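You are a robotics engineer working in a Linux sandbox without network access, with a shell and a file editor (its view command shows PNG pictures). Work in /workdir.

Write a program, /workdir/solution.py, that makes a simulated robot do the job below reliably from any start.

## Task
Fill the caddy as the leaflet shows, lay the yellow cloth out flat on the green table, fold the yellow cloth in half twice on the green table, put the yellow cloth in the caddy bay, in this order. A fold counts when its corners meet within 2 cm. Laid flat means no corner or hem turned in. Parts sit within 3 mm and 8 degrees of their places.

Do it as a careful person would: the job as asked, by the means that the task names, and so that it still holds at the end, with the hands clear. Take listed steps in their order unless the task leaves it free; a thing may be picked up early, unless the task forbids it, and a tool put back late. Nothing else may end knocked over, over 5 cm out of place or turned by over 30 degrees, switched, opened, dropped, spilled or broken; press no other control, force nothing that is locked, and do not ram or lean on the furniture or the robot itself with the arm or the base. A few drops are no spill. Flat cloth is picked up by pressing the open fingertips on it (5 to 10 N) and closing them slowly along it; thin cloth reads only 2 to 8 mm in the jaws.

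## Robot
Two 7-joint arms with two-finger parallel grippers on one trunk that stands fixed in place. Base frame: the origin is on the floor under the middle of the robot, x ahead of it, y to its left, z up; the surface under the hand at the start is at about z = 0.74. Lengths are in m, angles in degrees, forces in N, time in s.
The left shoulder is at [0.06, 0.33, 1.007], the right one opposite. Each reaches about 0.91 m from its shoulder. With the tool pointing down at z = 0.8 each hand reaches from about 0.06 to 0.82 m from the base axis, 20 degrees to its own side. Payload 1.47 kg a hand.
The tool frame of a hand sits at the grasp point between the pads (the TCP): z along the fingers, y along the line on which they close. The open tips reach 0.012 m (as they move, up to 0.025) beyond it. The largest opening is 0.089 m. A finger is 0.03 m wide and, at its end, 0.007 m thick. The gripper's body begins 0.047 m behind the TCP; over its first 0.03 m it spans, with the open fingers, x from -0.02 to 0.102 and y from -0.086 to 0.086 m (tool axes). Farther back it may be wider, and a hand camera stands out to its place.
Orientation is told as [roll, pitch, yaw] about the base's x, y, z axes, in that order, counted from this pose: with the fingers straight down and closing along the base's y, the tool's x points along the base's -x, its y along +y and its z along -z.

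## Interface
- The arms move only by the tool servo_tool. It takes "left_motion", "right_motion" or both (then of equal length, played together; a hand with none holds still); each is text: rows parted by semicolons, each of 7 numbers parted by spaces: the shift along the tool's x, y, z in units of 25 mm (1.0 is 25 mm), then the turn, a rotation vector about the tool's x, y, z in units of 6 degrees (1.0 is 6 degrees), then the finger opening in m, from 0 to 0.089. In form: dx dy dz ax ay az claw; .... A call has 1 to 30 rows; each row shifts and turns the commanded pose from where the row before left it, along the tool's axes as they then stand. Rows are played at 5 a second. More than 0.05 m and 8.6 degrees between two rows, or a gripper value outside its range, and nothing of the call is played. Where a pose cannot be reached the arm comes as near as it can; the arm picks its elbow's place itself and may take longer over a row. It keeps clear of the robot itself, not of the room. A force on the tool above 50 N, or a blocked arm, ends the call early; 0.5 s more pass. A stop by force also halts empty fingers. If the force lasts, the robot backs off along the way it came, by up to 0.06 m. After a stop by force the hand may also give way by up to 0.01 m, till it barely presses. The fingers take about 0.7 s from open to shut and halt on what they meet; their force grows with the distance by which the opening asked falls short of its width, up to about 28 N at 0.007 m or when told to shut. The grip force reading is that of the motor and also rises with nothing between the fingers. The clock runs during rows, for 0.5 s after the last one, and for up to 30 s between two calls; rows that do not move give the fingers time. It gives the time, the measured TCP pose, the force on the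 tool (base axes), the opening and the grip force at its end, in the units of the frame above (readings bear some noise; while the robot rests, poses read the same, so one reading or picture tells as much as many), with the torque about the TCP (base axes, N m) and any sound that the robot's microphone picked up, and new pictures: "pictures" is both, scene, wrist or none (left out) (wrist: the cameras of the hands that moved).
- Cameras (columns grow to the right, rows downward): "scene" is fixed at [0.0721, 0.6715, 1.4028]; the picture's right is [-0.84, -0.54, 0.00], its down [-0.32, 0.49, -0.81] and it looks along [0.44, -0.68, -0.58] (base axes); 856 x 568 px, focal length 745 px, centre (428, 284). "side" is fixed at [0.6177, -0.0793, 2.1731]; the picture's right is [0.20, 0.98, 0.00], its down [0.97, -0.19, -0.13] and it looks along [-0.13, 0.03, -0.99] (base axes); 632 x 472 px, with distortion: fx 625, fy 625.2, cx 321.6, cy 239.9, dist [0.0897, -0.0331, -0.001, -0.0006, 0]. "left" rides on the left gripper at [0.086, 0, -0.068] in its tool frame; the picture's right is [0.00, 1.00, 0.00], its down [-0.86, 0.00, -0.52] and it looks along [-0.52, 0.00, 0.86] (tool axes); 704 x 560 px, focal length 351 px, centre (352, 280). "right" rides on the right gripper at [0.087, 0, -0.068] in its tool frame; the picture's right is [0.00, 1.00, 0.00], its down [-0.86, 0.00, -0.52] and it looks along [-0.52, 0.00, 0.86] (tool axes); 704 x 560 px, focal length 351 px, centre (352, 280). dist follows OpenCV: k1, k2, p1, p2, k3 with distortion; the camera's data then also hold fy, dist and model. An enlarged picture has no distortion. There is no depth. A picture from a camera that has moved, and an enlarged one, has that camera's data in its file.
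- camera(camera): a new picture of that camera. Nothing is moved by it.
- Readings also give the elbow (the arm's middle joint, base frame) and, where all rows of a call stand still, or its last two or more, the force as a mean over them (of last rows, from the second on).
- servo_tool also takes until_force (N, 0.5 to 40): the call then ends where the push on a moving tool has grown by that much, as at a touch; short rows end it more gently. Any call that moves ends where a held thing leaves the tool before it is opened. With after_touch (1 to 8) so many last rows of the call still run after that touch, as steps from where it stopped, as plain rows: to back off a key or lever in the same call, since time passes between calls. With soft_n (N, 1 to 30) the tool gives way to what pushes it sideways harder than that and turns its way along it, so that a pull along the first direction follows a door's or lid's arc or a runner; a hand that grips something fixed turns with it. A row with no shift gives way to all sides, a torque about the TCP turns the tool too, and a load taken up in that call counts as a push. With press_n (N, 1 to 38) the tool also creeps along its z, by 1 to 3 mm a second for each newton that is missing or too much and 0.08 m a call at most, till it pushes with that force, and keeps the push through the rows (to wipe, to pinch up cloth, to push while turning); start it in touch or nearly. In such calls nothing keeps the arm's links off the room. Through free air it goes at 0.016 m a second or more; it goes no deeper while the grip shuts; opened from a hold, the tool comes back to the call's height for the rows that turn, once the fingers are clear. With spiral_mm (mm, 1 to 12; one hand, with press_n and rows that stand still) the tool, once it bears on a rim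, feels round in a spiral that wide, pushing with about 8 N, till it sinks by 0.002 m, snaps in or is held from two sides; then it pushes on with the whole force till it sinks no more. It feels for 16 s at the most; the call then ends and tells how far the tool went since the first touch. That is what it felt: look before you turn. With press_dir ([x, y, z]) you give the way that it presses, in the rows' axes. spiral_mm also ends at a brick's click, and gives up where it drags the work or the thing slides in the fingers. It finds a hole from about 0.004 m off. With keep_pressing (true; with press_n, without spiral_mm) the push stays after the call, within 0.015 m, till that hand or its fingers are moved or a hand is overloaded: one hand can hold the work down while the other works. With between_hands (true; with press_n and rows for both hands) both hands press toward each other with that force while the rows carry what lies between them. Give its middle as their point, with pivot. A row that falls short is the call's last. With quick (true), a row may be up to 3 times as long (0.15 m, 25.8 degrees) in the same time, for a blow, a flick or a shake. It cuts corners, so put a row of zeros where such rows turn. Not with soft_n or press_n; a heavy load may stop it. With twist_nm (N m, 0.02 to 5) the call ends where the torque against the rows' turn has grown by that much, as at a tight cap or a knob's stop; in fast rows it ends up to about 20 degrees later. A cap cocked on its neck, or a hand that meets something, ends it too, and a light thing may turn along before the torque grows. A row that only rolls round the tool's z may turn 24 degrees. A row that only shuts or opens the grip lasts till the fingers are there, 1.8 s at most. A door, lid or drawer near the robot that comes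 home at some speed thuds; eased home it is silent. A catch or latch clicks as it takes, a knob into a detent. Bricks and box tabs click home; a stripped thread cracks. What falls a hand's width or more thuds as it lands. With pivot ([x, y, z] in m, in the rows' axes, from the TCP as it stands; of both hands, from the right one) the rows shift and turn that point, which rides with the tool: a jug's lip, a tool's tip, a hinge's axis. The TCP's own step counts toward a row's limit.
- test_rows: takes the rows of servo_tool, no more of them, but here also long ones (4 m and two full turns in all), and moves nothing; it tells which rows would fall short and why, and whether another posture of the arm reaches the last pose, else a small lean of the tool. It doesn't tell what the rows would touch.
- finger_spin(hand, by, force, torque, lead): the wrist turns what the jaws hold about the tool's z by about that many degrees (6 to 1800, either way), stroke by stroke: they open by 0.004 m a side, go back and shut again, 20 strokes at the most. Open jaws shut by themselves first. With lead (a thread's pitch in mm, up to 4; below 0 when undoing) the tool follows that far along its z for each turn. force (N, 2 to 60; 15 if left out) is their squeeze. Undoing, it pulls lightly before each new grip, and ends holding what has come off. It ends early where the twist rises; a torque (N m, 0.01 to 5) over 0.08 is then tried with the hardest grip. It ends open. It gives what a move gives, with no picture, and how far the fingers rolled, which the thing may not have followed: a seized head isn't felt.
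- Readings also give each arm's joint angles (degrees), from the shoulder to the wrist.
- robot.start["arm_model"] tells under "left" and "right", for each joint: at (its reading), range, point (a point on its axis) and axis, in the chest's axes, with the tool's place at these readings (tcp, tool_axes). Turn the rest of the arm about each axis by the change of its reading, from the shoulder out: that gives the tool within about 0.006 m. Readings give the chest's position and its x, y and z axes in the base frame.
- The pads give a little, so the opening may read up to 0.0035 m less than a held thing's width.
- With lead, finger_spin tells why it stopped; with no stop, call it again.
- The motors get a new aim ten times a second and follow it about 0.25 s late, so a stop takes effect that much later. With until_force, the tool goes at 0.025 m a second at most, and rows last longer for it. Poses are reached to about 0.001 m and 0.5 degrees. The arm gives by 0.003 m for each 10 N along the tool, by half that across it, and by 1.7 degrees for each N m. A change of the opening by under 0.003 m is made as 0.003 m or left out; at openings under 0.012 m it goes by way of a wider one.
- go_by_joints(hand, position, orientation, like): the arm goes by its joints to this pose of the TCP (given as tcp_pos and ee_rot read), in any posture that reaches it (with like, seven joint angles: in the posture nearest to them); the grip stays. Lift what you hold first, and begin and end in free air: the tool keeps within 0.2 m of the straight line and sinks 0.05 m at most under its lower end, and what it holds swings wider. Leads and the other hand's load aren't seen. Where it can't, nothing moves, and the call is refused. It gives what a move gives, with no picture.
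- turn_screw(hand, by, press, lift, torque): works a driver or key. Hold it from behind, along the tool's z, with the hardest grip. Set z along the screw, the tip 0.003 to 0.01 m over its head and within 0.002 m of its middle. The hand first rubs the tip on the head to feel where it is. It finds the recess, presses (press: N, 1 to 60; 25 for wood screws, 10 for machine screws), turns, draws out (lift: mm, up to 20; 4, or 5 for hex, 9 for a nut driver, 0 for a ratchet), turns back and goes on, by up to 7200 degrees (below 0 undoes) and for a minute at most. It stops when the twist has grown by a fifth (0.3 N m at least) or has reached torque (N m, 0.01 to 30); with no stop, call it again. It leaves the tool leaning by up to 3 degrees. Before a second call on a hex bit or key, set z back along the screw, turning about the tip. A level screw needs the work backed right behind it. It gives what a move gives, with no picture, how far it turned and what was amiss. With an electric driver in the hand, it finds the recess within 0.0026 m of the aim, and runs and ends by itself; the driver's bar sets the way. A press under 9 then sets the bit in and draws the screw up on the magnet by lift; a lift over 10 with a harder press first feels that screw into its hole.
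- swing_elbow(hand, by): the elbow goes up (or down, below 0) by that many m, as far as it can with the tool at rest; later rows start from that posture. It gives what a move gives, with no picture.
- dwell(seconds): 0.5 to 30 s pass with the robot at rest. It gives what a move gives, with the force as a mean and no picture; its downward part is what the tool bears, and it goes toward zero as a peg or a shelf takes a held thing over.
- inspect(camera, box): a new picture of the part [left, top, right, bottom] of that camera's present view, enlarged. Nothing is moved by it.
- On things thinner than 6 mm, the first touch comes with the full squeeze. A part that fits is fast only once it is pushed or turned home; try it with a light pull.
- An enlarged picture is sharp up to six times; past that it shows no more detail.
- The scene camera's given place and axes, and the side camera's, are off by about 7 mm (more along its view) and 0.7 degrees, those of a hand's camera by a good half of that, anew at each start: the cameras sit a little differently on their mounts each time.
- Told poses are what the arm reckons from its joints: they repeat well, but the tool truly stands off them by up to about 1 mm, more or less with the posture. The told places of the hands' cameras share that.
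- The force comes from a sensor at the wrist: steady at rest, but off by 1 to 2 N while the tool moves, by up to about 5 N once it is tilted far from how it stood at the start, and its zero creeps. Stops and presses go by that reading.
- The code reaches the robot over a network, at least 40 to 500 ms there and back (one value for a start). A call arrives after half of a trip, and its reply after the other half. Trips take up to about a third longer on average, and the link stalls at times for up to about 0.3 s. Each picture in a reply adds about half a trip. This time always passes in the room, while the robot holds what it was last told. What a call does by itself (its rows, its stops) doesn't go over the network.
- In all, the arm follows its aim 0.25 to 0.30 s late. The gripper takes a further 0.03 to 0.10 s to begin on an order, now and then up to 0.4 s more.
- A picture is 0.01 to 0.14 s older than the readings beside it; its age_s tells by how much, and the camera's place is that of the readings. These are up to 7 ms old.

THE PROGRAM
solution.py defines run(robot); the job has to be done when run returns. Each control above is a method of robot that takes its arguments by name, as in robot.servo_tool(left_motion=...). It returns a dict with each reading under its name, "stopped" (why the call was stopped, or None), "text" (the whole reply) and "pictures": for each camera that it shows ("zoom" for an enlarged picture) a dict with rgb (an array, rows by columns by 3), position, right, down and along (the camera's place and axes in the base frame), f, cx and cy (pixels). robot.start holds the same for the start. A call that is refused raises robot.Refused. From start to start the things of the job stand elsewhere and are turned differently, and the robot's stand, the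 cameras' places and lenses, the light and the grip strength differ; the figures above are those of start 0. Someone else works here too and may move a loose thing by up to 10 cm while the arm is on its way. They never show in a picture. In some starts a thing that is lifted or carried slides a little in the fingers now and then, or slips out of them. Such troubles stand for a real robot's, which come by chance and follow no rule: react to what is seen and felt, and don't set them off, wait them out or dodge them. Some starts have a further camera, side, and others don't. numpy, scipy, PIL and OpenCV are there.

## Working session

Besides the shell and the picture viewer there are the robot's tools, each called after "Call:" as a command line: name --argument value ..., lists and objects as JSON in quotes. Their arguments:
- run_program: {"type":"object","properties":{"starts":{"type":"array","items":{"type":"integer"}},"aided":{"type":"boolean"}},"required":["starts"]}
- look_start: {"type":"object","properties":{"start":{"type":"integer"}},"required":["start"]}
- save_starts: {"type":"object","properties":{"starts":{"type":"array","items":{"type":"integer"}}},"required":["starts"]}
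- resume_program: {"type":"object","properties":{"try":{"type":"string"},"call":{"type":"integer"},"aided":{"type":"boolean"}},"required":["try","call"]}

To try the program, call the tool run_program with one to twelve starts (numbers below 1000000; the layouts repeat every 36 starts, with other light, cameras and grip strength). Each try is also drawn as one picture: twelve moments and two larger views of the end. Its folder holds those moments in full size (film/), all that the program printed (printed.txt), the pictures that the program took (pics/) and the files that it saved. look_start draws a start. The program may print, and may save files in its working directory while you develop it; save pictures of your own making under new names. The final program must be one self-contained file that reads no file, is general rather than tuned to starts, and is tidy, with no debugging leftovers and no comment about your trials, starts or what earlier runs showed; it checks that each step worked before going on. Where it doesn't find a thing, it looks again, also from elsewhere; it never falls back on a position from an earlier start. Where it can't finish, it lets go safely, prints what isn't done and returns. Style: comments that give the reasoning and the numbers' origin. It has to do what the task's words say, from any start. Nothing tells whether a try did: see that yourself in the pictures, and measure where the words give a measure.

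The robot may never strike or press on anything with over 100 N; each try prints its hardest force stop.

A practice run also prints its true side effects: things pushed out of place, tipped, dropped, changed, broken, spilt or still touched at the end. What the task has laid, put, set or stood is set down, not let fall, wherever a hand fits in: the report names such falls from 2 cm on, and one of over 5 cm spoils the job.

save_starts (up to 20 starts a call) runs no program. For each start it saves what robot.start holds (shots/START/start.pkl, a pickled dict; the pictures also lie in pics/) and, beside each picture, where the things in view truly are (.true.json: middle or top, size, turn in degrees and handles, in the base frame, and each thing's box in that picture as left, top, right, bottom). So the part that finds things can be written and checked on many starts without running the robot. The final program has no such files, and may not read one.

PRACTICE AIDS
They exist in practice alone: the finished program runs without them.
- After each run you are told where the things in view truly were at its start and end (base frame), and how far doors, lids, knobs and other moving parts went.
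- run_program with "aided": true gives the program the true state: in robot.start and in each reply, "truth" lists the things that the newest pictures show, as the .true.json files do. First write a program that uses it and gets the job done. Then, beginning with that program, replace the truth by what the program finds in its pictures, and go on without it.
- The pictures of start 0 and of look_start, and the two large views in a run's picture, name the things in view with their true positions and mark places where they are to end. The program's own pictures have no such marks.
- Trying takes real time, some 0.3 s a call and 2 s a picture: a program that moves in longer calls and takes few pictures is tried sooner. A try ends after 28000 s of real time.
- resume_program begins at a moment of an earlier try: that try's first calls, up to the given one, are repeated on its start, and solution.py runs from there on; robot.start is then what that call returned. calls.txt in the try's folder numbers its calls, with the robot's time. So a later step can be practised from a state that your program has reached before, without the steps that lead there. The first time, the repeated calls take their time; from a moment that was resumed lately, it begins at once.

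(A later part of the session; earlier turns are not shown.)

```bash
cd /workdir; cat src/80_handle.py
```

```text
# ---------------------------------------------------------------- holding the cloth

LAYER = 0.0013      # a pressed layer, measured by touch
HANG = 0.33         # fingertips this high above the table let the cloth hang free from two corners


def holding(bench, hand, xy, height, yaw, lean=(0, 0)):
    """The pose with the fingertips so high above this place that is in reach and clear of
    things, leaning out no more than it has to."""
    points = hand_points(0.0)
    for angle, aside in product(range(0, 69, 4), (0, -25, 25)):
        pose = Pose((0, 0), 0, yaw, lean + angle * towards(azimuth(hand, xy) + aside))
        pose = pose.shifted(lifted(xy, 0) - pose.world((0, 0, TIP)))
        pose = pose.shifted((0, 0, TABLE + height - pose.world(points)[:, 2].min()))
        if stretch_of(hand, pose) < ARM - 0.02 and bench.clearance(pose.world(points)) > 0.008:
            return pose
    raise Trouble("a place for the cloth is out of reach")


def arms_apart(bench, poses):
    """The gap between the two arms at these poses, each covered with a row of balls."""
    balls = []
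    for hand, pose in poses.items():
        joints = bench.posture(hand, pose)
        if joints is None:
            return -np.inf
        elbow, wrist = bench.rig.arms[hand].forward(joints)[2][3:5]
        tool = pose.world([(0, 0, 0), (0, 0, -0.07), (0, 0, -0.15), (0, 0, -0.23), (0.09, 0, -0.07)])
        balls.append(np.vstack([tool, np.linspace(wrist, elbow, 4)]))
    radii = np.array([0.035, 0.062, 0.062, 0.065, 0.035, 0.06, 0.075, 0.09, 0.1])
    return (np.linalg.norm(balls[0][:, None] - balls[1], axis=2) - radii[:, None] - radii).min()


def as_ways(stations):
    return {hand: [poses[hand] for poses in stations] for hand in stations[0]}


class Pinch:
    """Where the fingers gather the cloth, the direction in which they close (into the cloth, if
    it is at the rim), and the opening from which they start. With both fingers on the cloth,
    friction draws up the top layer alone. At a hem the inner finger pins all layers and stands
    still, while the outer one, lower by a step, pushes them up against it."""

    def __init__(self, xy, across, opening, step=0.0):
        self.xy, self.across, self.opening, self.step = np.array(xy, float), unit(across), opening, step
        self.held = self.xy + (step > 0) * (opening / 2 - 0.006) * self.across

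    @classmethod
    def at_hem(cls, xy, inward, opening=0.036, step=0.0015):
        """With the outer finger 5 mm off the hem."""
        return cls(xy + (opening / 2 - 0.005) * unit(inward), inward, opening, step)

    @classmethod
    def choices(cls, vertex, along):
        """The pinches at a vertex, those that close most squarely to this direction first. Where
        the cloth is rolled or lies in an unknown number of layers, both fingers go on it."""
        if vertex.clean > 0.4:
            pinches = [cls.at_hem(vertex.xy + 0.02 * leg, inward) for leg, inward in vertex.legs]
            return sorted(pinches, key=lambda pinch: abs(pinch.across @ along))
        turns = [0] + sorted((40, -40), key=lambda turn: abs(turned(vertex.inward, turn) @ along))
        return [cls(vertex.xy + 0.028 * vertex.inward, turned(vertex.inward, turn), 0.04) for turn in turns]

    def tilt(self, opening):
        """The lean that makes the step; the outer fingertip, 7 mm thick, bears with its outer edge."""
        return min(np.degrees(self.step / (opening + 0.007)), 16) * self.across

    def poses(self, bench, hand):
        """The poses for it, each with its slant. A hand may slant about the line of the jaws
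        alone, since both fingertips have to bear; they then do so with a corner."""
        if self.xy[0] + (self.across[0] if self.step < 0 else -abs(self.across[0])) * self.opening / 2 < bench.front + 0.004:
            return []
        floor = BAY_FLOOR if bench.caddy.in_bay(self.xy) > 0 else TABLE
        points, found = hand_points(self.opening), []
        for yaw, slant in product(yaw_choices(hand, self.xy, heading(self.across) - 90), (0, 9, -9, 18, -18, 27, -27, 36, -36)):
            pose = Pose((0, 0), 0, yaw, slant * towards(yaw) + self.tilt(self.opening))
            pose = pose.shifted(lifted(self.xy, 0) - pose.world((np.clip(slant / 2500, -0.01, 0.01), 0, TIP)))
            pose = pose.shifted((0, 0, floor - pose.world(points)[:, 2].min()))
            if stretch_of(hand, pose.shifted((0, 0, 0.07))) < ARM - 0.012 and bench.clearance(pose.world(points)) > 0.006:
                found.append((abs(slant), pose))
        return found

    def pose(self, bench, hand, yaw):
        """The most upright pose for it near this yaw."""
        for _, pose in sorted(self.poses(bench, hand), key=lambda option: option[0] + 0.1 * abs(option[1].yaw - yaw)):
            if bench.posture(hand, pose) is not None:
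                return pose
        raise Trouble("the cloth is out of reach")

    def narrowed(self, pose, opening):
        """The pose with the inner fingertip in the same place, at another opening."""
        side = np.sign(pose.axes[:2, 1] @ self.across)
        pin = pose.world((0, side * self.opening / 2, tip_reach(self.opening)))
        pose = Pose((0, 0), 0, pose.yaw, pose.lean + self.tilt(opening) - self.tilt(self.opening))
        return pose.shifted(pin - pose.world((0, side * opening / 2, tip_reach(opening))))

    def rows(self, pose, openings):
        """Rows that move the outer finger alone. The arm follows a row later than the fingers
        do, so its part comes a row earlier."""
        poses = [self.narrowed(pose, opening) for opening in [*openings, openings[-1]]]
        return [a.row_to(b, opening) for a, b, opening in zip(poses, poses[1:], openings)]


def has_cloth(rig, hand):
    """Empty jaws read 0; a single layer reads 1.5 mm."""
    return rig.asked[hand] == 0 and rig.width(hand) > 0.0007


def check_grip(rig, hands):
    if not all(has_cloth(rig, hand) for hand in hands):
        raise Trouble("the cloth is not in the fingers")


def hover(bench, pinches, poses):
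    for hand in sorted(poses):
        bench.travel(hand, poses[hand].shifted((0, 0, 0.06)), pinches[hand].opening)


def pressing(pose):
    return {"press_n": 7, "press_dir": [float(v) for v in pose.axes.T @ (0, 0, -1)]}


def press_down(rig, hand, pose, opening):
    """Sets the fingertips down with 7 N. The push stays when its call ends."""
    rig.go({hand: pose.shifted((0, 0, 0.001))}, grip=opening, speed=0.025, until_force=5)
    rig.fingers([hand], [opening] * 3, **pressing(pose))


def gather(rig, pinches, poses):
    """Presses the open fingertips on the cloth with 7 N, shuts them and lifts them a little. The
    push stays when its call ends, so two hands can pin the cloth before either draws at it."""
    rig.check(rig.go({hand: pose.shifted((0, 0, 0.02)) for hand, pose in poses.items()}, speed=0.1))
    for hand, pose in poses.items():
        press_down(rig, hand, pose, pinches[hand].opening)
        log('   PRESS',hand,pinches[hand].step,pinches[hand].opening,1000*(rig.pose(hand).p[2]-pose.p[2]),float(rig.force(hand)[2]),'at',1000*cross(np.array(rig.now[hand+'_torque'])[:2],pinches[hand].across)/-max(rig.force(hand)[2],1)) #D
    for hand, pose in poses.items():
        if pinches[hand].step:
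            rig.play({hand: pinches[hand].rows(pose, np.arange(pinches[hand].opening, 0.0119, -0.004))}, **pressing(pose))
    rig.fingers(list(poses), [0.0])
    log('   SHUT',[(h,rig.width(h),rig.now[h+'_grasp_force'],float(rig.force(h)[2])) for h in poses]) #D
    if ZOOM: [zoom(rig,'shut',h) for h in poses] #D
    # Friction on the table may stall the fingers; they close fully once the push is off.
    rig.go({hand: [rig.pose(hand).shifted((0, 0, up)) for up in (0.004, 0.004, 0.022)] for hand in poses}, speed=0.05)
    rig.aim.update({hand: None for hand in poses})


def take_hold(bench, pinches, poses, deeper=0.012):
    """Pinches the cloth from above; a hand that comes up empty tries again, farther in."""
    rig, empty = bench.rig, poses
    gather(rig, pinches, poses)
    log('   GRIP',[(h,rig.width(h),rig.now[h+'_grasp_force'],pinches[h].opening,pinches[h].step,round(np.linalg.norm(poses[h].lean))) for h in poses]) #D
    for _ in range(2):
        empty = {hand: pose.shifted(lifted(deeper * pinches[hand].across, 0)) for hand, pose in empty.items() if not has_cloth(rig, hand)}
        if empty and min(bench.clearance(pose.world(hand_points(0.045))) for pose in empty.values()) > 0.002:
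            for hand in empty:
                rig.fingers([hand], [pinches[hand].opening] * 2)
            gather(rig, pinches, empty)
            log('   REGRIP',[(h,rig.width(h),rig.now[h+'_grasp_force']) for h in empty]) #D
    check_grip(rig, poses)


def release(rig, hands, outward, sweep=0.025):
    """The gathered cloth stands doubled between the fingers. The front one makes way for it to
    spring open, while the rear one stays and then strokes it flat on its way out."""
    if ZOOM: [zoom(rig,'laid',h) for h in hands] #D
    rig.fingers(hands, [0.014] * 3)
    for ahead, up, opening in ((0.015, tip_reach(0.04) - TIP, 0.04), (sweep, 0, 0.04), (0, 0.05, 0.055)):
        rig.go({hand: rig.commanded(hand).shifted(lifted(ahead * outward, up)) for hand in hands}, grip=opening,
               speed=0.05 if ahead else 0.12, settle=ahead < 0.02)
        if ZOOM and ahead: [zoom(rig,'rel',h) for h in hands] #D


def stand_back(bench):
    """The right hand waits above the caddy's bay, out of the left camera's way."""
    xy, now = bench.caddy.xy + (-0.12, -0.08), bench.rig.pose("right")
    pose = reaching("right", xy, 0.96, np.clip(now.yaw, -270, -60), 0.04)
    if not bench.rig.is_at("right", pose, 0.01):
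        if bench.rig.pose("left").p[1] < xy[1] + 0.25:
            park(bench, "left")
        bench.travel("right", pose, 0.055)


def check_caddy(bench):
    """From where it waits, the right hand sees whether the caddy has been moved."""
    stand_back(bench)
    if not track_caddy(bench, bench.rig.look("right")):
        park(bench, "left")
        find_caddy_again(bench, "right")
        stand_back(bench)


def trail(bench, hand):
    """Lets the cloth hang from one hand and lays it out towards the caddy, so that the held point
    comes to lie where the right hand reaches it. Gives that place. The right hand itself has no
    room for that, and lowers it nearly straight."""
    aside, shares = (0.22, (1, 0.7, 0.4, 0.1)) if hand == "left" else (0.25, (0.1,))
    rig, end = bench.rig, np.array([bench.front + 0.17, bench.caddy.xy[1] + aside])
    # By one corner it hangs 0.38 m long. The last 0.08 m drag it, which unrolls a tucked-in tip.
    course = ((0.46, 0.42), (0.45, 0.39), (0.33, 0.31), (0.16, 0.14), (0.03, 0.03), (0, 0.006))
    yaw, now = 180 if hand == "left" else -90, rig.pose(hand)
    for share in shares:
        try:
            up = holding(bench, hand, np.maximum(now.p[:2], (bench.front + 0.06, -1)), max(0.25, now.p[2] - TABLE - TIP), now.yaw)
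            way = [up] + [holding(bench, hand, end + (0, share * behind), height, yaw) for behind, height in course]
        except Trouble:
            continue
        rig.check(rig.go({hand: way}, speed=0.2))
        release(rig, [hand], towards(-90))
        return end
    raise Trouble("there is no room to lay the cloth")


def put_down(bench):
    """After a mishap: lays down what either hand still holds, and lets go."""
    rig = bench.rig
    hands = [hand for hand in SHOULDER if has_cloth(rig, hand)]
    if hands and rig.pose(hands[0]).p[2] > TABLE + 0.08:
        try:
            if hands[0] == "left":
                rig.fingers(["right"], [0.03] * 2)
                stand_back(bench)
            else:
                park(bench, "left", 0.2)
            trail(bench, hands[0])
        except Trouble:
            pass
    for hand in SHOULDER:
        if has_cloth(rig, hand):
            rig.go({hand: rig.pose(hand).at(TABLE + TIP + 0.01)}, speed=0.025, until_force=4)
        if rig.asked[hand] == 0 or rig.pose(hand).p[2] < TABLE + 0.05:
            rig.fingers([hand], [0.035] * 3)
            rig.go({hand: rig.pose(hand).shifted((0, 0, 0.06))})


# ---------------------------------------------------------------- laying it flat

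def square_round(outline):
    """The corners of the square that the cloth would cover with its turned-in parts opened. Where
    that is not plain, it is the far hem that is missing, as that was held last."""
    def corners(x):
        return x[:2] + turned(SIDE / 2 * np.array([(-1, -1), (1, -1), (1, 1), (-1, 1)]), x[2])

    def misfit(x):
        outside = np.abs(turned(outline.points[::4] - x[:2], -x[2])).max(1) - SIDE / 2
        return np.log1p((outside / 0.003) ** 2).clip(0, 2.5).mean() + 100 * np.maximum(outside - 0.003, 0).mean() - 5 * x[0]

    box = np.float64(cv2.boxPoints(cv2.minAreaRect(np.float32(outline.points))))
    starts = [(*(b + SIDE / 2 * (unit(a - b) + unit(c - b))), heading(a - b)) for a, b, c in zip(box, np.roll(box, 1, 0), np.roll(box, 2, 0))]
    fits = [minimize(misfit, x, method="Nelder-Mead", options={"initial_simplex": x + np.diag([0.004, 0.004, 2, 0])[:, :3], "xatol": 0.01, "fatol": 1e-3})
            for x in np.array(starts)]
    return corners(min(fits, key=lambda fit: fit.fun).x)


def flaws_of(outline):
    """The places at which cloth is missing from that square, the deepest first: how deep, the
    point of the outline there, and the direction outward."""
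    corners, flaws = square_round(outline), []
    for a, b in zip(corners, np.roll(corners, 1, 0)):
        for place in (a + t * (b - a) for t in (0, 0.2, 0.5, 0.8)):
            rim = outline.points[np.linalg.norm(outline.points - place, axis=1).argmin()]
            if outline.depth(place) < 0:
                # A small gap tells little of its direction; that is then outward from the middle.
                flaws.append((np.linalg.norm(place - rim), rim, unit(place - rim + 0.05 * (place - corners.mean(0)))))
    return sorted(flaws, key=lambda flaw: -flaw[0])


def smooth_out(bench, depth, rim, outward):
    """One finger pins the cloth behind a flap that lies on top of it. The other one glides
    outward just above the cloth, rolls the flap open and irons its crease."""
    rig, opening = bench.rig, min(2 * depth + 0.05, 0.084)
    stroke = Pinch(rim + (opening / 2 - depth - 0.035) * outward, -outward, opening, -0.0006)
    pose = stroke.pose(bench, "left", 180)
    first = stroke.narrowed(pose, 0.014)
    bench.travel("left", first.shifted((0, 0, 0.04)), 0.014)
    rig.check(rig.go({"left": first.shifted((0, 0, 0.014))}))
    press_down(rig, "left", first, 0.014)
    if ZOOM: zoom(bench,'pin') #D
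    rig.play({"left": stroke.rows(pose, np.linspace(0.014, opening, int(opening / 0.005)))}, **pressing(first))
    if ZOOM: zoom(bench,'spread') #D
    rig.go({"left": rig.pose("left").shifted((0, 0, 0.05))}, grip=opening)


def smoothed(bench, outline):
    """Strokes out the flaws of a cloth that is at least three quarters open, for as long as that
    helps; it can't help what is tucked under. Gives the new outline."""
    def missing(flaws):
        return sum(depth for depth, _, _ in flaws)

    flaws = flaws_of(outline) if outline.area > 0.75 * SIDE ** 2 else []
    for _ in range(4):
        done = []
        for depth, rim, outward in flaws:
            if depth > 0.007 and len(done) < 3 and all(np.linalg.norm(rim - other) > 0.07 for other in done):
                try:
                    smooth_out(bench, depth, rim, outward)
                    done.append(rim)
                except Trouble:
                    log('TROUBLE smooth') #D
                    continue
        if not done:
            break
        show(outline,'smooth',[Pinch(r,(1,0),0.004) for r in done]) #D
        before, outline = missing(flaws), look_at_cloth(bench)
        flaws = flaws_of(outline)
        state(outline,'s') #D
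        if outline.is_flat() or missing(flaws) > 0.85 * before:
            break
    return outline


def rate_corners(outline, held):
    """Rates from 0 to 1 how surely each vertex is a true corner: by its look, by the rating that
    it had when it was last held, and by having hung lowest, which only a corner can do."""
    for vertex in outline.vertices:
        vertex.corner = vertex.clean
    for xy, corner in held:
        vertex = min(outline.vertices, key=lambda v: np.linalg.norm(v.xy - xy) + 3e-4 * v.angle)
        if np.linalg.norm(vertex.xy - xy) < 0.07:
            vertex.corner = max(vertex.corner, 0.7 * corner)
    if held:
        vertex = max(outline.vertices, key=lambda v: min(np.linalg.norm(v.xy - xy) for xy, _ in held))
        vertex.corner = 0.5 + 0.5 * vertex.corner


def drag_out(bench, outline, tried, stuck):
    """Lifts the cloth by its most promising tip and lays it out from there. Where it is stuck
    doubled along a diagonal, a hold far from that line makes the crease hang open."""
    a, b = max(product(outline.points[::10], repeat=2), key=lambda pair: np.linalg.norm(pair[0] - pair[1]))

    def promise(vertex):
        again = sum(np.linalg.norm(vertex.xy - xy) < 0.03 for xy in tried)
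        if stuck and np.linalg.norm(a - b) > SIDE + 0.03:
            return abs(cross(unit(a - b), vertex.xy - b)) - 0.02 * again
        return np.linalg.norm(vertex.xy - outline.points.mean(0)) + 0.06 * vertex.corner - 3e-4 * vertex.angle - 0.02 * again

    for vertex in sorted(outline.vertices, key=promise, reverse=True):
        for pinch in Pinch.choices(vertex, left_of(vertex.inward)):
            if vertex.xy[1] < bench.caddy.xy[1] + 0.14:
                park(bench, "right")
            try:
                poses = {"left": pinch.pose(bench, "left", 180)}
            except Trouble:
                continue
            tried.append(vertex.xy)
            show(outline,'drag',[pinch]) #D
            hover(bench, {"left": pinch}, poses)
            take_hold(bench, {"left": pinch}, poses)
            return [(trail(bench, "left"), vertex.corner)]
    raise Trouble("the cloth is out of reach")


def abreast(bench, right, across, height, yaws, leans=None):
    """Poses for both hands, the left one so far across from the right one. Under 0.22 m apart
    the left hand leans away from the right one's camera."""
    leans = leans or dict.fromkeys(SHOULDER, np.zeros(2))
    away = unit(across) * np.clip(450 * (0.22 - np.linalg.norm(across)), 0, 30)
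    return {"right": holding(bench, "right", right, height, yaws["right"], leans["right"]),
            "left": holding(bench, "left", np.add(right, across), height, yaws["left"], leans["left"] - away)}


def lane(bench, corner):
    """Where the right hand lays the cloth: its y, and the x at which it ends. Unless that hand
    holds a corner, up to 0.08 m of cloth spread beyond it, towards the caddy."""
    def cost(option):
        aside, ahead = option
        try:
            lean = holding(bench, "right", (bench.front + ahead + 0.04, bench.caddy.xy[1] + aside), 0.003, -90).lean
        except Trouble:
            return np.inf
        # The leaflet must leave room for both hands' last stroke.
        stroke = [Pose((bench.front + ahead + 0.04, bench.caddy.xy[1] + aside + y), TABLE + TIP, -90) for y in np.arange(0.03, 0.39, 0.07)]
        blocked = min(bench.clearance(pose.world(hand_points(0.04))) for pose in stroke) < 0.006
        return 0.003 * max(np.linalg.norm(lean) - 28, 0) + blocked - ahead - 0.6 * aside

    aheads = np.arange(0.315, 0.27, -0.013)
    aside, ahead = min(product((0.185, 0.205) if corner > 0.6 else (0.2, 0.23, 0.26), aheads), key=cost)
    return bench.caddy.xy[1] + aside, bench.front + ahead


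class Lift:
    """Both hands take the cloth up from their pinches and turn it till it hangs across the
    table's front edge."""

    def __init__(self, pinches, poses, ends):
        self.pinches, self.poses, self.ends = pinches, poses, ends
        self.middle, self.across = (pinches["left"].held + pinches["right"].held) / 2, pinches["left"].held - pinches["right"].held
        # What the fingers gather along the line between the hands is missing from the span.
        along = unit(self.across)
        self.across -= along * sum(0.003 + 0.02 * abs(pinch.across @ along) * (pinch.step == 0) for pinch in pinches.values())
        self.span, self.turn = np.linalg.norm(self.across), wrap(90 - heading(self.across))
        # The right hand's camera has to point away from the tall parts in the caddy.
        self.yaws = {"right": -90, "left": min((90, 270), key=lambda yaw: abs(yaw - poses["left"].yaw - self.turn))}
        self.twist = sum(abs(poses[hand].yaw + self.turn - self.yaws[hand]) for hand in poses)

    def stations(self, bench, y):
        first, last = self.middle, np.array([max(bench.front + 0.05, 0.3), y + self.span / 2])
        stations = []
        for t, height in ((0, 0.08), (0.15, 0.2), (0.4, 0.29), (0.7, HANG), (1, HANG)):
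            across = turned(self.across, t * self.turn)
            yaws = {hand: (1 - t) * pose.yaw + t * self.yaws[hand] for hand, pose in self.poses.items()}
            leans = {hand: max(0, 1 - 1.5 * t) * pose.lean for hand, pose in self.poses.items()}
            stations.append(abreast(bench, first + t * (last - first) - across / 2, across, height, yaws, leans))
            if arms_apart(bench, stations[-1]) < 0.01:
                raise Trouble("the arms would meet")
        return stations


def edges_of(outline):
    """The nearly straight pieces of the outline that are long enough to lift the cloth by, with
    their worth, the best first. A whole hem from corner to corner is worth most."""
    edges = []
    for a, b in product(outline.vertices, repeat=2):
        length = np.linalg.norm(b.xy - a.xy)
        if 0.19 < length < SIDE + 0.025:
            stray = np.abs(cross(unit(b.xy - a.xy), outline.stretch(a.index, b.index) - a.xy)).max()
            if stray < 0.04:
                whole = np.exp(-((length - SIDE) / 0.02) ** 2) * max(a.corner, b.corner)
                worth = sum(v.corner + 0.3 * (v.angle < 110) for v in (a, b)) + 0.4 * whole + min(length, SIDE) / 0.2 - stray / 0.03
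                edges.append((worth, a, b))
    return sorted(edges, key=lambda edge: -edge[0])


def plan_lift(bench, right, left):
    """The handiest way to lift the cloth by these two vertices, with its stations and lane, or None."""
    lifts = []
    if left.xy[1] - right.xy[1] > -0.07:
        # In degrees of the wrists' twist: a second choice of pinch costs 200, a degree of slant 6.
        holds = [[(200 * rank + 6 * slant, pinch, pose) for rank, pinch in enumerate(Pinch.choices(vertex, unit(left.xy - right.xy)))
                  for slant, pose in pinch.poses(bench, hand)] for hand, vertex in (("right", right), ("left", left))]
        for r, l in product(*holds):
            lift = Lift({"right": r[1], "left": l[1]}, {"right": r[2], "left": l[2]}, {"right": right, "left": left})
            lifts.append((r[0] + l[0] + lift.twist, lift))
    for _, lift in sorted(lifts, key=lambda option: option[0])[:150]:
        if arms_apart(bench, lift.poses) > 0.01:
            y, last = lane(bench, lift.ends["right"].corner)
            try:
                return lift, lift.stations(bench, y), y, last
            except Trouble:
                continue
    return None


def lay_out(bench, lift, stations, y, last):
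    """Hangs the cloth between both hands and draws it over the table's front edge onto the table,
    which smooths out all that trails behind the hands."""
    rig, span = bench.rig, lift.span
    hover(bench, lift.pinches, lift.poses)
    take_hold(bench, lift.pinches, lift.poses)
    rig.check(rig.go(as_ways(stations), speed=0.2))
    check_grip(rig, SHOULDER)
    right, left = lift.ends["right"], lift.ends["left"]
    if min(right.clean, left.clean) < 0.4 or np.linalg.norm(right.xy - left.xy) < SIDE - 0.015:
        # There may be slack between such holds, up to the cloth's diagonal.
        rig.go({"left": rig.commanded("left").shifted((0, 0.38 - span, 0))}, speed=0.025, until_force=3)
        span = rig.pose("left").world((0, 0, TIP))[1] - y - 0.008
        log('   STRETCH',lift.span,span) #D
        check_grip(rig, SHOULDER)
    first = bench.front - 0.03
    course = ((first, HANG), (first, HANG - 0.06), (first + 0.05, HANG - 0.12), (last - 0.08, 0.045), (last - 0.02, 0.012))
    # Nearer than x = 0.26 m the fingers point back at the robot, which keeps the wrists from its shoulders.
    way = [abreast(bench, (x, y), (0, span), height, lift.yaws, dict.fromkeys(SHOULDER, np.array([min(450 * (x - 0.26), 0), 0])))
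           for x, height in course]
    # The hands end with the lean that their last stroke needs.
    way.append({hand: pose.shifted((-0.04, 0, 0)) for hand, pose in abreast(bench, (last + 0.04, y), (0, span), 0.0035, lift.yaws).items()})
    rig.check(rig.go(as_ways(way), speed=0.15))
    log('   LAID',[rig.width(h) for h in SHOULDER],[rig.pose(h).lean for h in SHOULDER],[rig.is_at(h,way[-1][h]) for h in SHOULDER],y-bench.caddy.xy[1],last-bench.front) #D
    release(rig, list(SHOULDER), towards(0))
    return [(np.array([last, y]), right.corner), (np.array([last, y + span]), left.corner)]


def iron(bench, corners):
    """Strokes the corners outward: once pinched or tucked in, they keep a curl."""
    for i in range(4):
        outward = unit(unit(corners[i] - corners[i - 1]) + unit(corners[i] - corners[i - 3]))
        try:
            smooth_out(bench, 0.012, corners[i] - 0.012 * outward, outward)
        except Trouble:
            log('TROUBLE iron') #D
            continue


def lay_flat(bench, good_enough, folded_at, deadline):
    """Lifts and lays the cloth, each time by better holds, till it lies as a whole square. If it
    lies folded, its top layer alone is taken first, at the places where its corners meet."""
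    held, tried, idle, best = [], [], 0, 0
    for _ in range(40):
        if bench.rig.now["clock"] > deadline:
            break
        try:
            check_caddy(bench)
            outline = look_at_cloth(bench)
            state(outline) #D
            outline = smoothed(bench, outline)
            if outline.is_flat() and good_enough(outline):
                iron(bench, outline.quad()[0])
                outline = look_at_cloth(bench)
                state(outline,'i') #D
                if outline.is_flat() and good_enough(outline):
                    show(outline,'flat') #D
                    return outline
            rate_corners(outline, held)
            for vertex in () if folded_at is None else outline.vertices:
                vertex.clean, vertex.corner = 0, float(any(np.linalg.norm(vertex.xy - xy) < 0.04 for xy in folded_at))
            # Some ways of lying double come back after every lift; a drag by one tip gets out of them.
            idle = 0 if outline.area > best + 0.003 else idle + 1
            best, folded_at = max(best, outline.area), None
            # A kinked corner that only ever trails behind stays so; it opens when it is held.
            for vertex in outline.vertices if idle % 3 == 2 and outline.area > 0.92 * SIDE ** 2 else ():
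                vertex.corner = 1.5 - vertex.clean
            edges = edges_of(outline)[:6] if outline.area > 0.026 and (idle < 3 or outline.area > 0.07) else []
            # With the later vertex in the right hand the cloth lands on its other face, which
            # brings up what is tucked under, within reach of the strokes.
            holds = [(worth + 0.4 * (right is b and outline.area > 0.065), right, left) for worth, a, b in edges for right, left in ((a, b), (b, a))]
            plan = next(filter(None, (plan_lift(bench, *hold[1:]) for hold in sorted(holds, key=lambda hold: -hold[0]))), None)
            log('   EDGES',[('%.2f'%w,a.xy.round(2).tolist(),b.xy.round(2).tolist(),'*'*bool(plan and {a,b}==set(plan[0].ends.values()))) for w,a,b in edges]) #D
            if plan:
                show(outline,'lift',plan[0].pinches.values()) #D
                held = lay_out(bench, *plan)
            else:
                held, best = drag_out(bench, outline, tried, idle >= 3), 0
        except MISHAPS as trouble:
            log('TROUBLE',str(trouble)) #D
            bench.rig.tell(trouble)
            put_down(bench)
    raise Trouble("it did not come to lie flat")
```

```bash
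cd /workdir; cat src/85_fold.py src/88_job.py
```

```text
# ---------------------------------------------------------------- folding it and putting it away

TABLE_LENGTH = 1.285


def corners_from(outline, direction):
    """The outline's four corners, anticlockwise; the first two end the side that faces this way."""
    corners = outline.quad()[0]
    return np.roll(corners, -np.argmax((corners + np.roll(corners, -1, 0)) @ direction), 0)


def plan_first_fold(bench, outline):
    """Both hands take the cloth up along its middle line, so that the halves hang side by side
    with their corners together, and lay it down coming towards the robot. The far corners, which
    keep a curl from being held last, then lie on top, and the second fold shuts them in. Gives
    the pinches, the poses for them, and the way."""
    near_left, near_right, far_right, far_left = corners_from(outline, towards(180))
    right, left = (near_right + far_right) / 2, (near_left + far_left) / 2
    along = unit(left - right)
    # The layer that goes round the outside of the second fold falls 9 mm short. A line that is
    # 0.7 degrees askew shifts this layer by 3.5 mm, which shares that out between its two ends.
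    inward = 0.02 * along - 0.0015 * left_of(along)
    pinches = {"right": Pinch(right + inward, left_of(along), 0.036), "left": Pinch(left - inward, left_of(along), 0.036)}
    poses = {"right": pinches["right"].pose(bench, "right", -90), "left": pinches["left"].pose(bench, "left", 270)}
    half, turn = np.linalg.norm(pinches["left"].xy - pinches["right"].xy) / 2, wrap(90 - heading(along))
    way = [{hand: holding(bench, hand, pinches[hand].xy, 0.155, pose.yaw, pose.lean) for hand, pose in poses.items()}]
    # A half hangs 0.13 m below the fingertips. Its hem has to touch down at so shallow an angle
    # that it trails, or it would tuck under. The strip is to end abreast of the caddy, and no nearer
    # than x = 0.38 m, where the left elbow is nearly folded.
    x, y = max(bench.front + 0.05, 0.38), bench.caddy.xy[1] + 0.34
    for ahead, height in ((0.23, 0.145), (0.14, 0.12), (0.085, 0.085), (0.04, 0.035), (0, 0.006)):
        way.append({hand: holding(bench, hand, (x + ahead, y + side * half), height, poses[hand].yaw + turn)
                    for hand, side in (("right", -1), ("left", 1))})
    if min(arms_apart(bench, station) for station in [poses] + way) < 0.01:
        raise Trouble("the arms would meet")
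    return pinches, poses, way


def can_fold(bench, outline):
    try:
        return bool(plan_first_fold(bench, outline))
    except Trouble:
        return False


def first_fold(bench, outline):
    """Makes the first fold; gives the middle of the strip, whose open side is the far one."""
    rig, (pinches, poses, way) = bench.rig, plan_first_fold(bench, outline)
    show(outline,'carry',pinches.values()) #D
    hover(bench, pinches, poses)
    if not outline.agrees_with(rig.look("left"), pinches["left"].xy):
        raise Trouble("the cloth is not where it was")
    take_hold(bench, pinches, poses, 0.002)
    for part in (way[:2], way[2:]):
        rig.check(rig.go(as_ways(part), speed=0.1, settle=1))
        check_grip(rig, pinches)
    release(rig, list(pinches), towards(180))
    return (way[-1]["left"].p + way[-1]["right"].p)[:2] / 2 + (0.055, 0)


def tipped(xy, height, tilt, slant, opening=0.0, facing=0.0):
    """The left hand with its near fingertip so high above this place. The jaws close in the
    upright plane that faces this way; the fingers point ahead by the tilt and to the left by the slant."""
    ahead, (cos, sin) = towards(facing), towards(tilt)
    fingers = towards(slant) @ np.array([lifted(sin * ahead, -cos), lifted(left_of(ahead), 0)])
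    lean = unit(fingers[:2]) * np.degrees(np.arccos(-fingers[2]))
    pose = Pose((0, 0), 0, 270 + facing + wrap(heading(lean_matrix(lean).T @ lifted(cos * ahead, sin)) - facing), lean)
    tip = pose.world((0, -opening / 2, tip_reach(opening)))
    return pose.shifted(lifted(xy, TABLE + height + 0.015 * abs(pose.axes[2, 0])) - tip)


def ease(bench, pose, opening):
    """By how many degrees the left arm stays clear of a folded elbow and of a straight wrist at
    this pose; below 0 where it can't stand so."""
    joints = bench.posture("left", pose)
    if joints is None or bench.clearance(pose.world(hand_points(opening))) < 0.004:
        return -90
    # The hand's back has to stay 0.17 m from the axis of its own arm's foot.
    back = np.linalg.norm((pose.world((0, 0, -0.22)) - SHOULDER["left"])[:2])
    return min(166 - joints[3], 88 - abs(joints[4]), joints[5] - 15, 300 * (back - 0.17))


class Scoop:
    """Several layers can't be pinched off the table without shifting them. So the folded cloth is
    slid part way over the table's front edge and taken by its faces: the near finger comes up
    from below, while the far one stays 14 mm or more above the table."""

    def __init__(self, bench, outline, cornerwise):
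        """It takes the strip by its left end, or the square by its far left corner. The edge
        lies so near the shoulder that the arm needs a place far to the left, and a slant. A
        corner can be taken with flatter fingers, as they may point along the edge; that bends
        it less, which would shift its layers."""
        def merit(option):
            y, self.slant = option
            poses = [self.pose((bench.front - 0.04, y), height, self.opening) for height in (0.035, -self.dip)]
            return min(10, *(ease(bench, pose, self.opening) for pose in poses)) - 0.3 * abs(self.slant - slants[0]) - y

        self.bench, self.outline, self.edge, self.cornerwise = bench, outline, bench.front, cornerwise
        self.side, self.layers = 90, 4 if cornerwise else 2
        self.length = np.linalg.norm(((-1, 0, 1, 0) if cornerwise else (-0.5, -0.5, 0.5, 0.5)) @ corners_from(outline, towards(self.side)))
        self.tilt, self.facing, slants = (55, -48, (0,)) if cornerwise else (30, 0, (-15, -20, -25, -30, -35))
        # Such overhangs are enough to grip and still stand out stiffly. A square lies with its
        # diagonal turned towards the fingers, as far as its side stays on the table.
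        self.overhang, self.lie = (0.037, -25) if cornerwise else (0.0195, 0)
        # So far below the table the near pad passes under the drooping overhang.
        self.dip, self.opening = (0.036, 0.062) if cornerwise else (0.027, 0.083)
        self.left_end = bench.right_end + TABLE_LENGTH
        self.y, self.slant = max(product(np.arange(self.left_end - 0.08, bench.caddy.xy[1] + 0.3, -0.02), slants), key=merit)

    def pose(self, xy, height, opening):
        return tipped(xy, height, self.tilt, self.slant, opening, self.facing)

    def look(self, middle):
        """The table's edge is taken from the picture that shows the cloth, so that its errors cancel."""
        self.outline = look_at_cloth(self.bench, middle, 0.23 + 0.65 * self.length, TABLE + 0.003)
        show(self.outline,'over') #D
        view, corner = self.outline.view, (self.bench.front - 0.03, self.outline.middle[1] - 0.15)
        green = view.from_above(view.masks["table"].astype(np.float32), corner, (0.06, 0.3), TABLE)
        plain = (green[:15].max(0) < 0.5) & (green[-15:].min(0) > 0.5)
        if plain.sum() > 20:
            self.edge = corner[0] + 0.001 * (len(green) - 0.5 - np.median(green[:, plain].sum(0)))
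        log('   EDGE',self.edge-self.bench.front,plain.sum()) #D

    def slide(self):
        """Slides the cloth as a whole under both fingertips till it overhangs the edge; gives its
        near and far ends there. The overhang droops out of sight, so it is reckoned from the far end."""
        bench, rig = self.bench, self.bench.rig
        park(bench, "right")
        for _ in range(6):
            a, b, c, d = corners_from(self.outline, towards(self.side))
            far, inward = (c, unit(unit(c - b) + unit(c - d))) if self.cornerwise else ((c + d) / 2, unit(c + d - a - b))
            middle, turn = far - self.length / 2 * inward, wrap(self.lie - heading(inward))
            goal = (self.edge - self.overhang, self.y) + self.length / 2 * towards(self.lie)
            log('   SLIDE',middle-goal,turn,self.length,self.y) #D
            if abs(turn) < 4 and np.all(np.abs(middle - goal) < (0.005 if self.cornerwise else 0.003, 0.015)):
                return far - self.length * inward, far
            pinch = Pinch(middle, inward, 0.08)
            pose = pinch.pose(bench, "left", 210 - turn / 2)
            hover(bench, {"left": pinch}, {"left": pose})
            if not self.outline.agrees_with(rig.look("left"), (a + d) / 2):
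                self.look(middle)
                continue
            rig.check(rig.go({"left": pose.shifted((0, 0, 0.02))}))
            press_down(rig, "left", pose, pinch.opening)
            # It is turned where all of it stays on the table.
            radius = np.linalg.norm(c - middle) + 0.005
            stops = [(self.edge + radius, min(goal[1], self.left_end - radius))] * int(abs(turn) > 20) + [goal]
            way = [Pose(xy, rig.pose("left").p[2], pose.yaw + turn) for xy in stops]
            rig.check(rig.go({"left": way}, speed=0.06, settle=1, **{**pressing(pose), "press_n": 5}))
            rig.go({"left": rig.pose("left").shifted((0, 0, 0.05))})
            self.side += turn
            self.look(goal)
        raise Trouble("the cloth did not slide to the edge")

    def course(self, near):
        """Places, heights and openings for the near fingertip: down clear of the overhang, on
        under it, and up, so that the pad carries the cloth round the edge while the jaws narrow."""
        if self.cornerwise:
            under = np.array([self.edge - 0.016, near[1] - 0.016])
            clear, rise = under - 0.04 * towards(self.facing), ((0, -0.012, 0.034), (0, -0.002, 0.014))
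        else:
            # The strip's open side is the limper one, so the hand takes it 10 mm nearer to that.
            under = np.array([self.edge - 0.011, near[1] + 0.01])
            clear, rise = under - (0.024, 0), ((0.004, 0, 0.057), (0.008, 0.005, 0.047), (0.008, 0.006, 0.014))
        return ([(clear, 0.035, self.opening), (clear, -self.dip, self.opening), (under, -self.dip, self.opening)]
                + [(under + (on, 0), height, opening) for on, height, opening in rise])

    def take(self):
        """Gives the place of the grip, and the near and far ends that the cloth had before it."""
        bench, rig = self.bench, self.bench.rig
        for _ in range(3):
            near, far = self.slide()
            if self.cornerwise:
                check_caddy(bench)
                park(bench, "right")
            course = self.course(near)
            stations = [(self.pose(*station), station[2]) for station in course]
            bench.travel("left", *stations[0])
            watch(bench,'before','left') #D
            for part in (stations[1:2], stations[2:3], stations[3:]):
                rig.check(rig.glide("left", part))
                if not rig.is_at("left", part[-1][0], 0.004):
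                    raise Trouble("the hand fell short")
            rig.fingers(["left"], [0.0])
            print('w%.1f'%(1000*rig.width('left')),end=' '); watch(bench,'shut','left') #D
            # A layer reads 1.1 to 1.3 mm in the jaws; one that stands crosswise in them, 6 mm more.
            surplus = rig.width("left") - 0.0011 * self.layers
            if -0.0005 < surplus < 0.003:
                return course[-1][0], near, far
            rig.fingers(["left"], [0.014] * 2)
            rig.check(rig.glide("left", stations[-2::-1]))
            self.overhang -= 0.0035 * np.sign(surplus)
            self.look((near + far) / 2)
        raise Trouble("the cloth's layers were not all caught")

    def holding(self, xy, height, tilt, slant, facing=0.0):
        """The pose nearest to this tilt and slant at which the arm is at ease; at the very end of
        its reach, up to 0.03 m short of the place."""
        changes = sorted(product(range(-50, 46, 5), (0, 5, -5, 10, -10, -15)), key=lambda change: abs(change[0]) + 2 * abs(change[1]))
        for short, (more, aside) in product(np.arange(0, 0.031, 0.005), changes):
            pose = tipped(xy - short * towards(azimuth("left", xy)), height, tilt + more, slant + aside, 0.0, facing)
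            if stretch_of("left", pose) < ARM - 0.012 and ease(self.bench, pose, 0.03) > 0:
                return pose
        raise Trouble("a place for the cloth is out of reach")

    def carry(self, way):
        rig = self.bench.rig
        rig.check(rig.go({"left": way}, speed=0.1, settle=1))
        check_grip(rig, ["left"])


def second_fold(bench, outline):
    """Two hands don't fit side by side on the strip, but it is stiff enough to be turned over by
    one end. Gives the middle of the square, whose open corner is the far left one."""
    scoop = Scoop(bench, outline, False)
    first, near, far = scoop.take()
    # From here the held end falls about 7 mm beyond the other; on the way into the bay it draws back by 10.
    last = far + (near[0] - scoop.edge + 0.0015, 0.01)
    # The arch stays inside the half circle that the free 0.13 m of cloth allow.
    arch = ((0.04, 0.032, 28), (0.15, 0.071, 22), (0.5, 0.099, 3), (0.8, 0.066, -13), (0.97, 0.02, -15), (1, 0.012, -15))
    scoop.carry([scoop.holding(first + t * (last - first), height, tilt, scoop.slant) for t, height, tilt in arch])
    watch(bench,'laid','left') #D
    release(bench.rig, ["left"], towards(0))
    return far - (SIDE / 4, 0)


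def into_bay(bench, outline):
    """Takes the square by its open corner, so that its own corners stay together, and draws it
    into the bay with that corner leading: the near wall strokes flat what trails behind.
    Gives its middle; the open corner is the far right one."""
    rig, scoop = bench.rig, Scoop(bench, outline, True)
    under = scoop.take()[0]
    # In a bay that is far away it goes to the left end.
    aside = np.clip(np.linalg.norm(bench.caddy.xy - SHOULDER["left"][:2]) - 0.74, 0, 0.03)
    middle, ahead = bench.caddy.world(BAY_MIDDLE + (0.008, 0.005 + aside)), bench.caddy.angle - 45
    skew = scoop.lie - scoop.facing

    def holding_it(xy, height, tilt, diagonal, hung):
        """The grip is askew to the diagonal. As far as the cloth hangs, a slant makes up for
        that, since a side corner that stands out flops over."""
        return scoop.holding(xy, height, tilt, -hung * skew, diagonal - (1 - hung) * skew)

    # It hangs 0.18 m below the fingertips, and the held corner falls 0.04 m beyond them. Lower
    # than 0.03 m, the fingers would bend that corner so sharply that it stayed curled.
    free, outside = under + 0.13 * towards(scoop.lie), middle - 0.18 * towards(ahead)
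    way = [holding_it(under + t * (free - under), height, tilt, scoop.lie, hung)
           for t, height, tilt, hung in ((0.1, 0.04, 35, 0.3), (0.4, 0.11, 15, 0.7), (1, 0.2, 5, 1))]
    way += [holding_it(free + t * (outside - free), 0.215, 0, scoop.lie + t * (ahead - 180 - scoop.lie), 1) for t in (0.25, 0.5, 0.75)]
    way += [holding_it(middle + on * towards(ahead), height, tilt, ahead - 180, hung) for on, height, tilt, hung in
            ((-0.18, 0.2, 0, 1), (-0.11, 0.188, 0, 1), (-0.05, 0.15, 5, 0.8), (0, 0.1, 10, 0.5), (0.03, 0.058, 15, 0.25),
             (0.04, 0.046, 20, 0.15), (0.049, 0.036, 20, 0.1))]
    for part in (way[:3], way[3:7], way[7:-1]):
        scoop.carry(part)
        watch(bench,'way','left') #D
    rig.go({"left": way[-1]}, speed=0.025, until_force=4)
    rig.fingers(["left"], [0.016] * 3)
    for on, up in ((0.008, 0.003), (0, 0.05)):
        rig.go({"left": rig.commanded("left").shifted(lifted(on * towards(ahead - skew), up))}, grip=0.034, speed=0.05, settle=1)
    return middle


def hand_for(bench, xy):
    """The left hand if it reaches this place upright (0.69 m), or as well as the right one.
    The other hand makes room."""
    far = {hand: np.linalg.norm(xy - shoulder[:2]) for hand, shoulder in SHOULDER.items()}
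    hand, other = ("left", "right") if far["left"] < max(0.69, far["right"]) else ("right", "left")
    park(bench, other)
    return hand


class OpenCorner:
    """The corner of the folded square that points this way, at which the cloth's own corners should meet."""

    def __init__(self, bench, outline, direction):
        corners = outline.quad()[0]
        corners = np.roll(corners, -np.argmax(corners @ direction), 0)
        self.bench, self.outline, self.xy = bench, outline, corners[0]
        self.back, self.aside = sorted((unit(other - self.xy) for other in corners[[1, 3]]), key=lambda leg: abs(leg[1]))

    def upper_shortfall(self):
        """How far inside the corner's sides the upper layers end. Their hems show as lines that are
        3 percent darker than the cloth round them, and longer than any speck of grain (12 mm)."""
        back, aside = np.mgrid[0:0.075:0.0005, 0:0.075:0.0005]
        places = lifted(self.xy + back[..., None] * self.back + aside[..., None] * self.aside, self.outline.z)
        view = self.outline.view
        light = np.log1p(map_coordinates(view.rgb[..., :2].sum(2, float), view.pixel(places).T[::-1], order=1).T)
        depth = np.minimum(back, aside)
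        dark = (cv2.GaussianBlur(light, (0, 0), 5) - cv2.GaussianBlur(light, (0, 0), 1.4) > 0.03) & (depth > 0.005)
        _, labels, boxes, _ = cv2.connectedComponentsWithStats(dark.astype(np.uint8))
        hems = dark & (boxes[labels, 2:4].max(2) > 24)
        return np.percentile(depth[hems], 95) if hems.any() else 0.0

    def touch(self, hand, pose):
        """Presses the shut fingertips (14 by 30 mm) down at this pose; gives their height."""
        rig, above = self.bench.rig, pose.shifted((0, 0, 0.034))
        if rig.is_at(hand, above, 0.1):
            rig.check(rig.go({hand: [above, pose.shifted((0, 0, 0.022))]}, grip=0.0, speed=0.12))
        else:
            self.bench.travel(hand, above, 0.0)
        press_down(rig, hand, pose, 0.0)
        height = rig.pose(hand).p[2]
        log('   TOUCH',1000*(height-pose.p[2]),float(rig.force(hand)[2]),pose.lean) #D
        rig.go({hand: rig.pose(hand).at(above.p[2])}, speed=0.12)
        return height

    def lacking_layers(self):
        """Lower layers that end short are hidden. They are missed by touch: the corner's last
        14 mm each way are then thinner than the cloth is farther in."""
        hand, room = hand_for(self.bench, self.xy), self.bench.caddy.in_bay(self.xy)
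        overhang = 0.016 if room < -0.03 else min(room - 0.009, 0.016)      # less in the bay
        # Turned by 10 degrees, so that the last joint stays clear of its end.
        probe = Pinch(self.xy + (0.015 - overhang) * self.back + 0.007 * self.aside, turned(self.aside, -10 * (hand == "right")), 0.0)
        try:
            pose = probe.pose(self.bench, hand, mid_yaw(hand, self.xy))
        except Trouble:
            return 0.0      # where no hand fits in, the look has to do
        return (self.touch(hand, pose.shifted(lifted(0.05 * (self.back + self.aside), 0))) - self.touch(hand, pose)) / LAYER

    def meets(self):
        """With a top corner that stands up to 15 mm high, 13 mm along the table keep the corners within 2 cm."""
        short,lack=self.upper_shortfall(),self.lacking_layers(); print('M%.0f t%.1f'%(1000*short,1.3*lack),end=' '); log('   LACK',1.3*lack,short); return short<0.013 and lack<0.5 #D
        return self.upper_shortfall() < 0.013 and self.lacking_layers() < 0.5


def look_at_fold(bench, near, length):
    """The outline of the folded cloth, which must be a rectangle of this length and half the
    cloth's width. Layers that lie 20 mm apart would make it 10 mm wider."""
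    floor = BAY_FLOOR if bench.caddy.in_bay(near) > 0 else TABLE
    outline = look_at_cloth(bench, near, 0.24 + 0.55 * length, floor + 0.005, hand_for(bench, near - (0.05, 0)))
    corners = corners_from(outline, towards(0))
    excess = np.linalg.norm(corners - np.roll(corners, -1, 0), axis=1) - (length, SIDE / 2, length, SIDE / 2)
    gaps(outline,'F1' if length>0.2 else 'F2' if floor==TABLE else 'BAY'); show(outline,'fold' if floor==TABLE else 'bay') #D
    outline.neat = outline.whole and outline.quad()[1] < 0.014 and np.abs(excess).max() < 0.012
    return outline


# ---------------------------------------------------------------- the job

# Seconds on the robot's clock. Once round, the whole job takes about 1000 of them.
LAST_ROUND, GIVE_UP = 2100, 2900


def fold_and_stow(bench):
    """Lays the cloth flat, folds it twice and puts it in the bay. A fold that turns out badly is
    shaken out and made anew while there is time. Gives what is amiss at the end."""
    rig, folded_at = bench.rig, None

    def insist(good, flaw):
        if not good:
            flaws.append(flaw)
            if rig.now["clock"] < LAST_ROUND:
                raise Trouble(flaw)

    for _ in range(12):
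        flaws = []
        try:
            outline, folded_at = lay_flat(bench, lambda flat: can_fold(bench, flat), folded_at, GIVE_UP), []
            rig.tell("the cloth lies flat")
            outline = look_at_fold(bench, first_fold(bench, outline), SIDE)
            folded_at = corners_from(outline, towards(0))[:2]
            insist(outline.neat, "the corners of the first fold do not meet")
            outline = look_at_fold(bench, second_fold(bench, outline), SIDE / 2)
            corner = OpenCorner(bench, outline, (1, 1))
            folded_at = [corner.xy]
            insist(outline.neat and corner.meets(), "the corners of the second fold do not meet")
            outline = look_at_fold(bench, into_bay(bench, outline), SIDE / 2)
            corner = OpenCorner(bench, outline, (1, -1))
            folded_at = [corner.xy]
            insist(bench.caddy.in_bay(outline.points).min() > -0.008, "the cloth is not wholly in the bay")
            insist(outline.neat and corner.meets(), "the cloth's corners have come apart in the bay")
            return flaws
        except MISHAPS as trouble:
            log('TROUBLE',str(trouble)) #D
            rig.tell(trouble)
            put_down(bench)
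            flaws = ["the cloth is not folded and in the bay: %s" % trouble]
            if rig.now["clock"] > GIVE_UP:
                break
    return flaws


def do_job(bench):
    for _ in range(3):
        try:
            get_bearings(bench)
            break
        except MISHAPS as trouble:
            problem = trouble
            bench.rig.tell(trouble)
    else:
        return ["nothing was moved: %s" % problem]
    flaws = fill_caddy(bench)
    bench.rig.tell("%d of %d parts are in the caddy" % (len(bench.stowed), len(PARTS)))
    flaws += fold_and_stow(bench)
    for hand in SHOULDER:
        try:
            park(bench, hand)
        except Trouble:
            bench.rig.go({hand: bench.rig.pose(hand).shifted((0, 0, 0.05))})
    return flaws


def run(robot):
    bench = Bench(Rig(robot))
    flaws = do_job(bench)
    for flaw in flaws:
        print("Not done:", flaw)
    if not flaws:
        bench.rig.tell("the caddy is filled, and the cloth lies folded in its bay")
```

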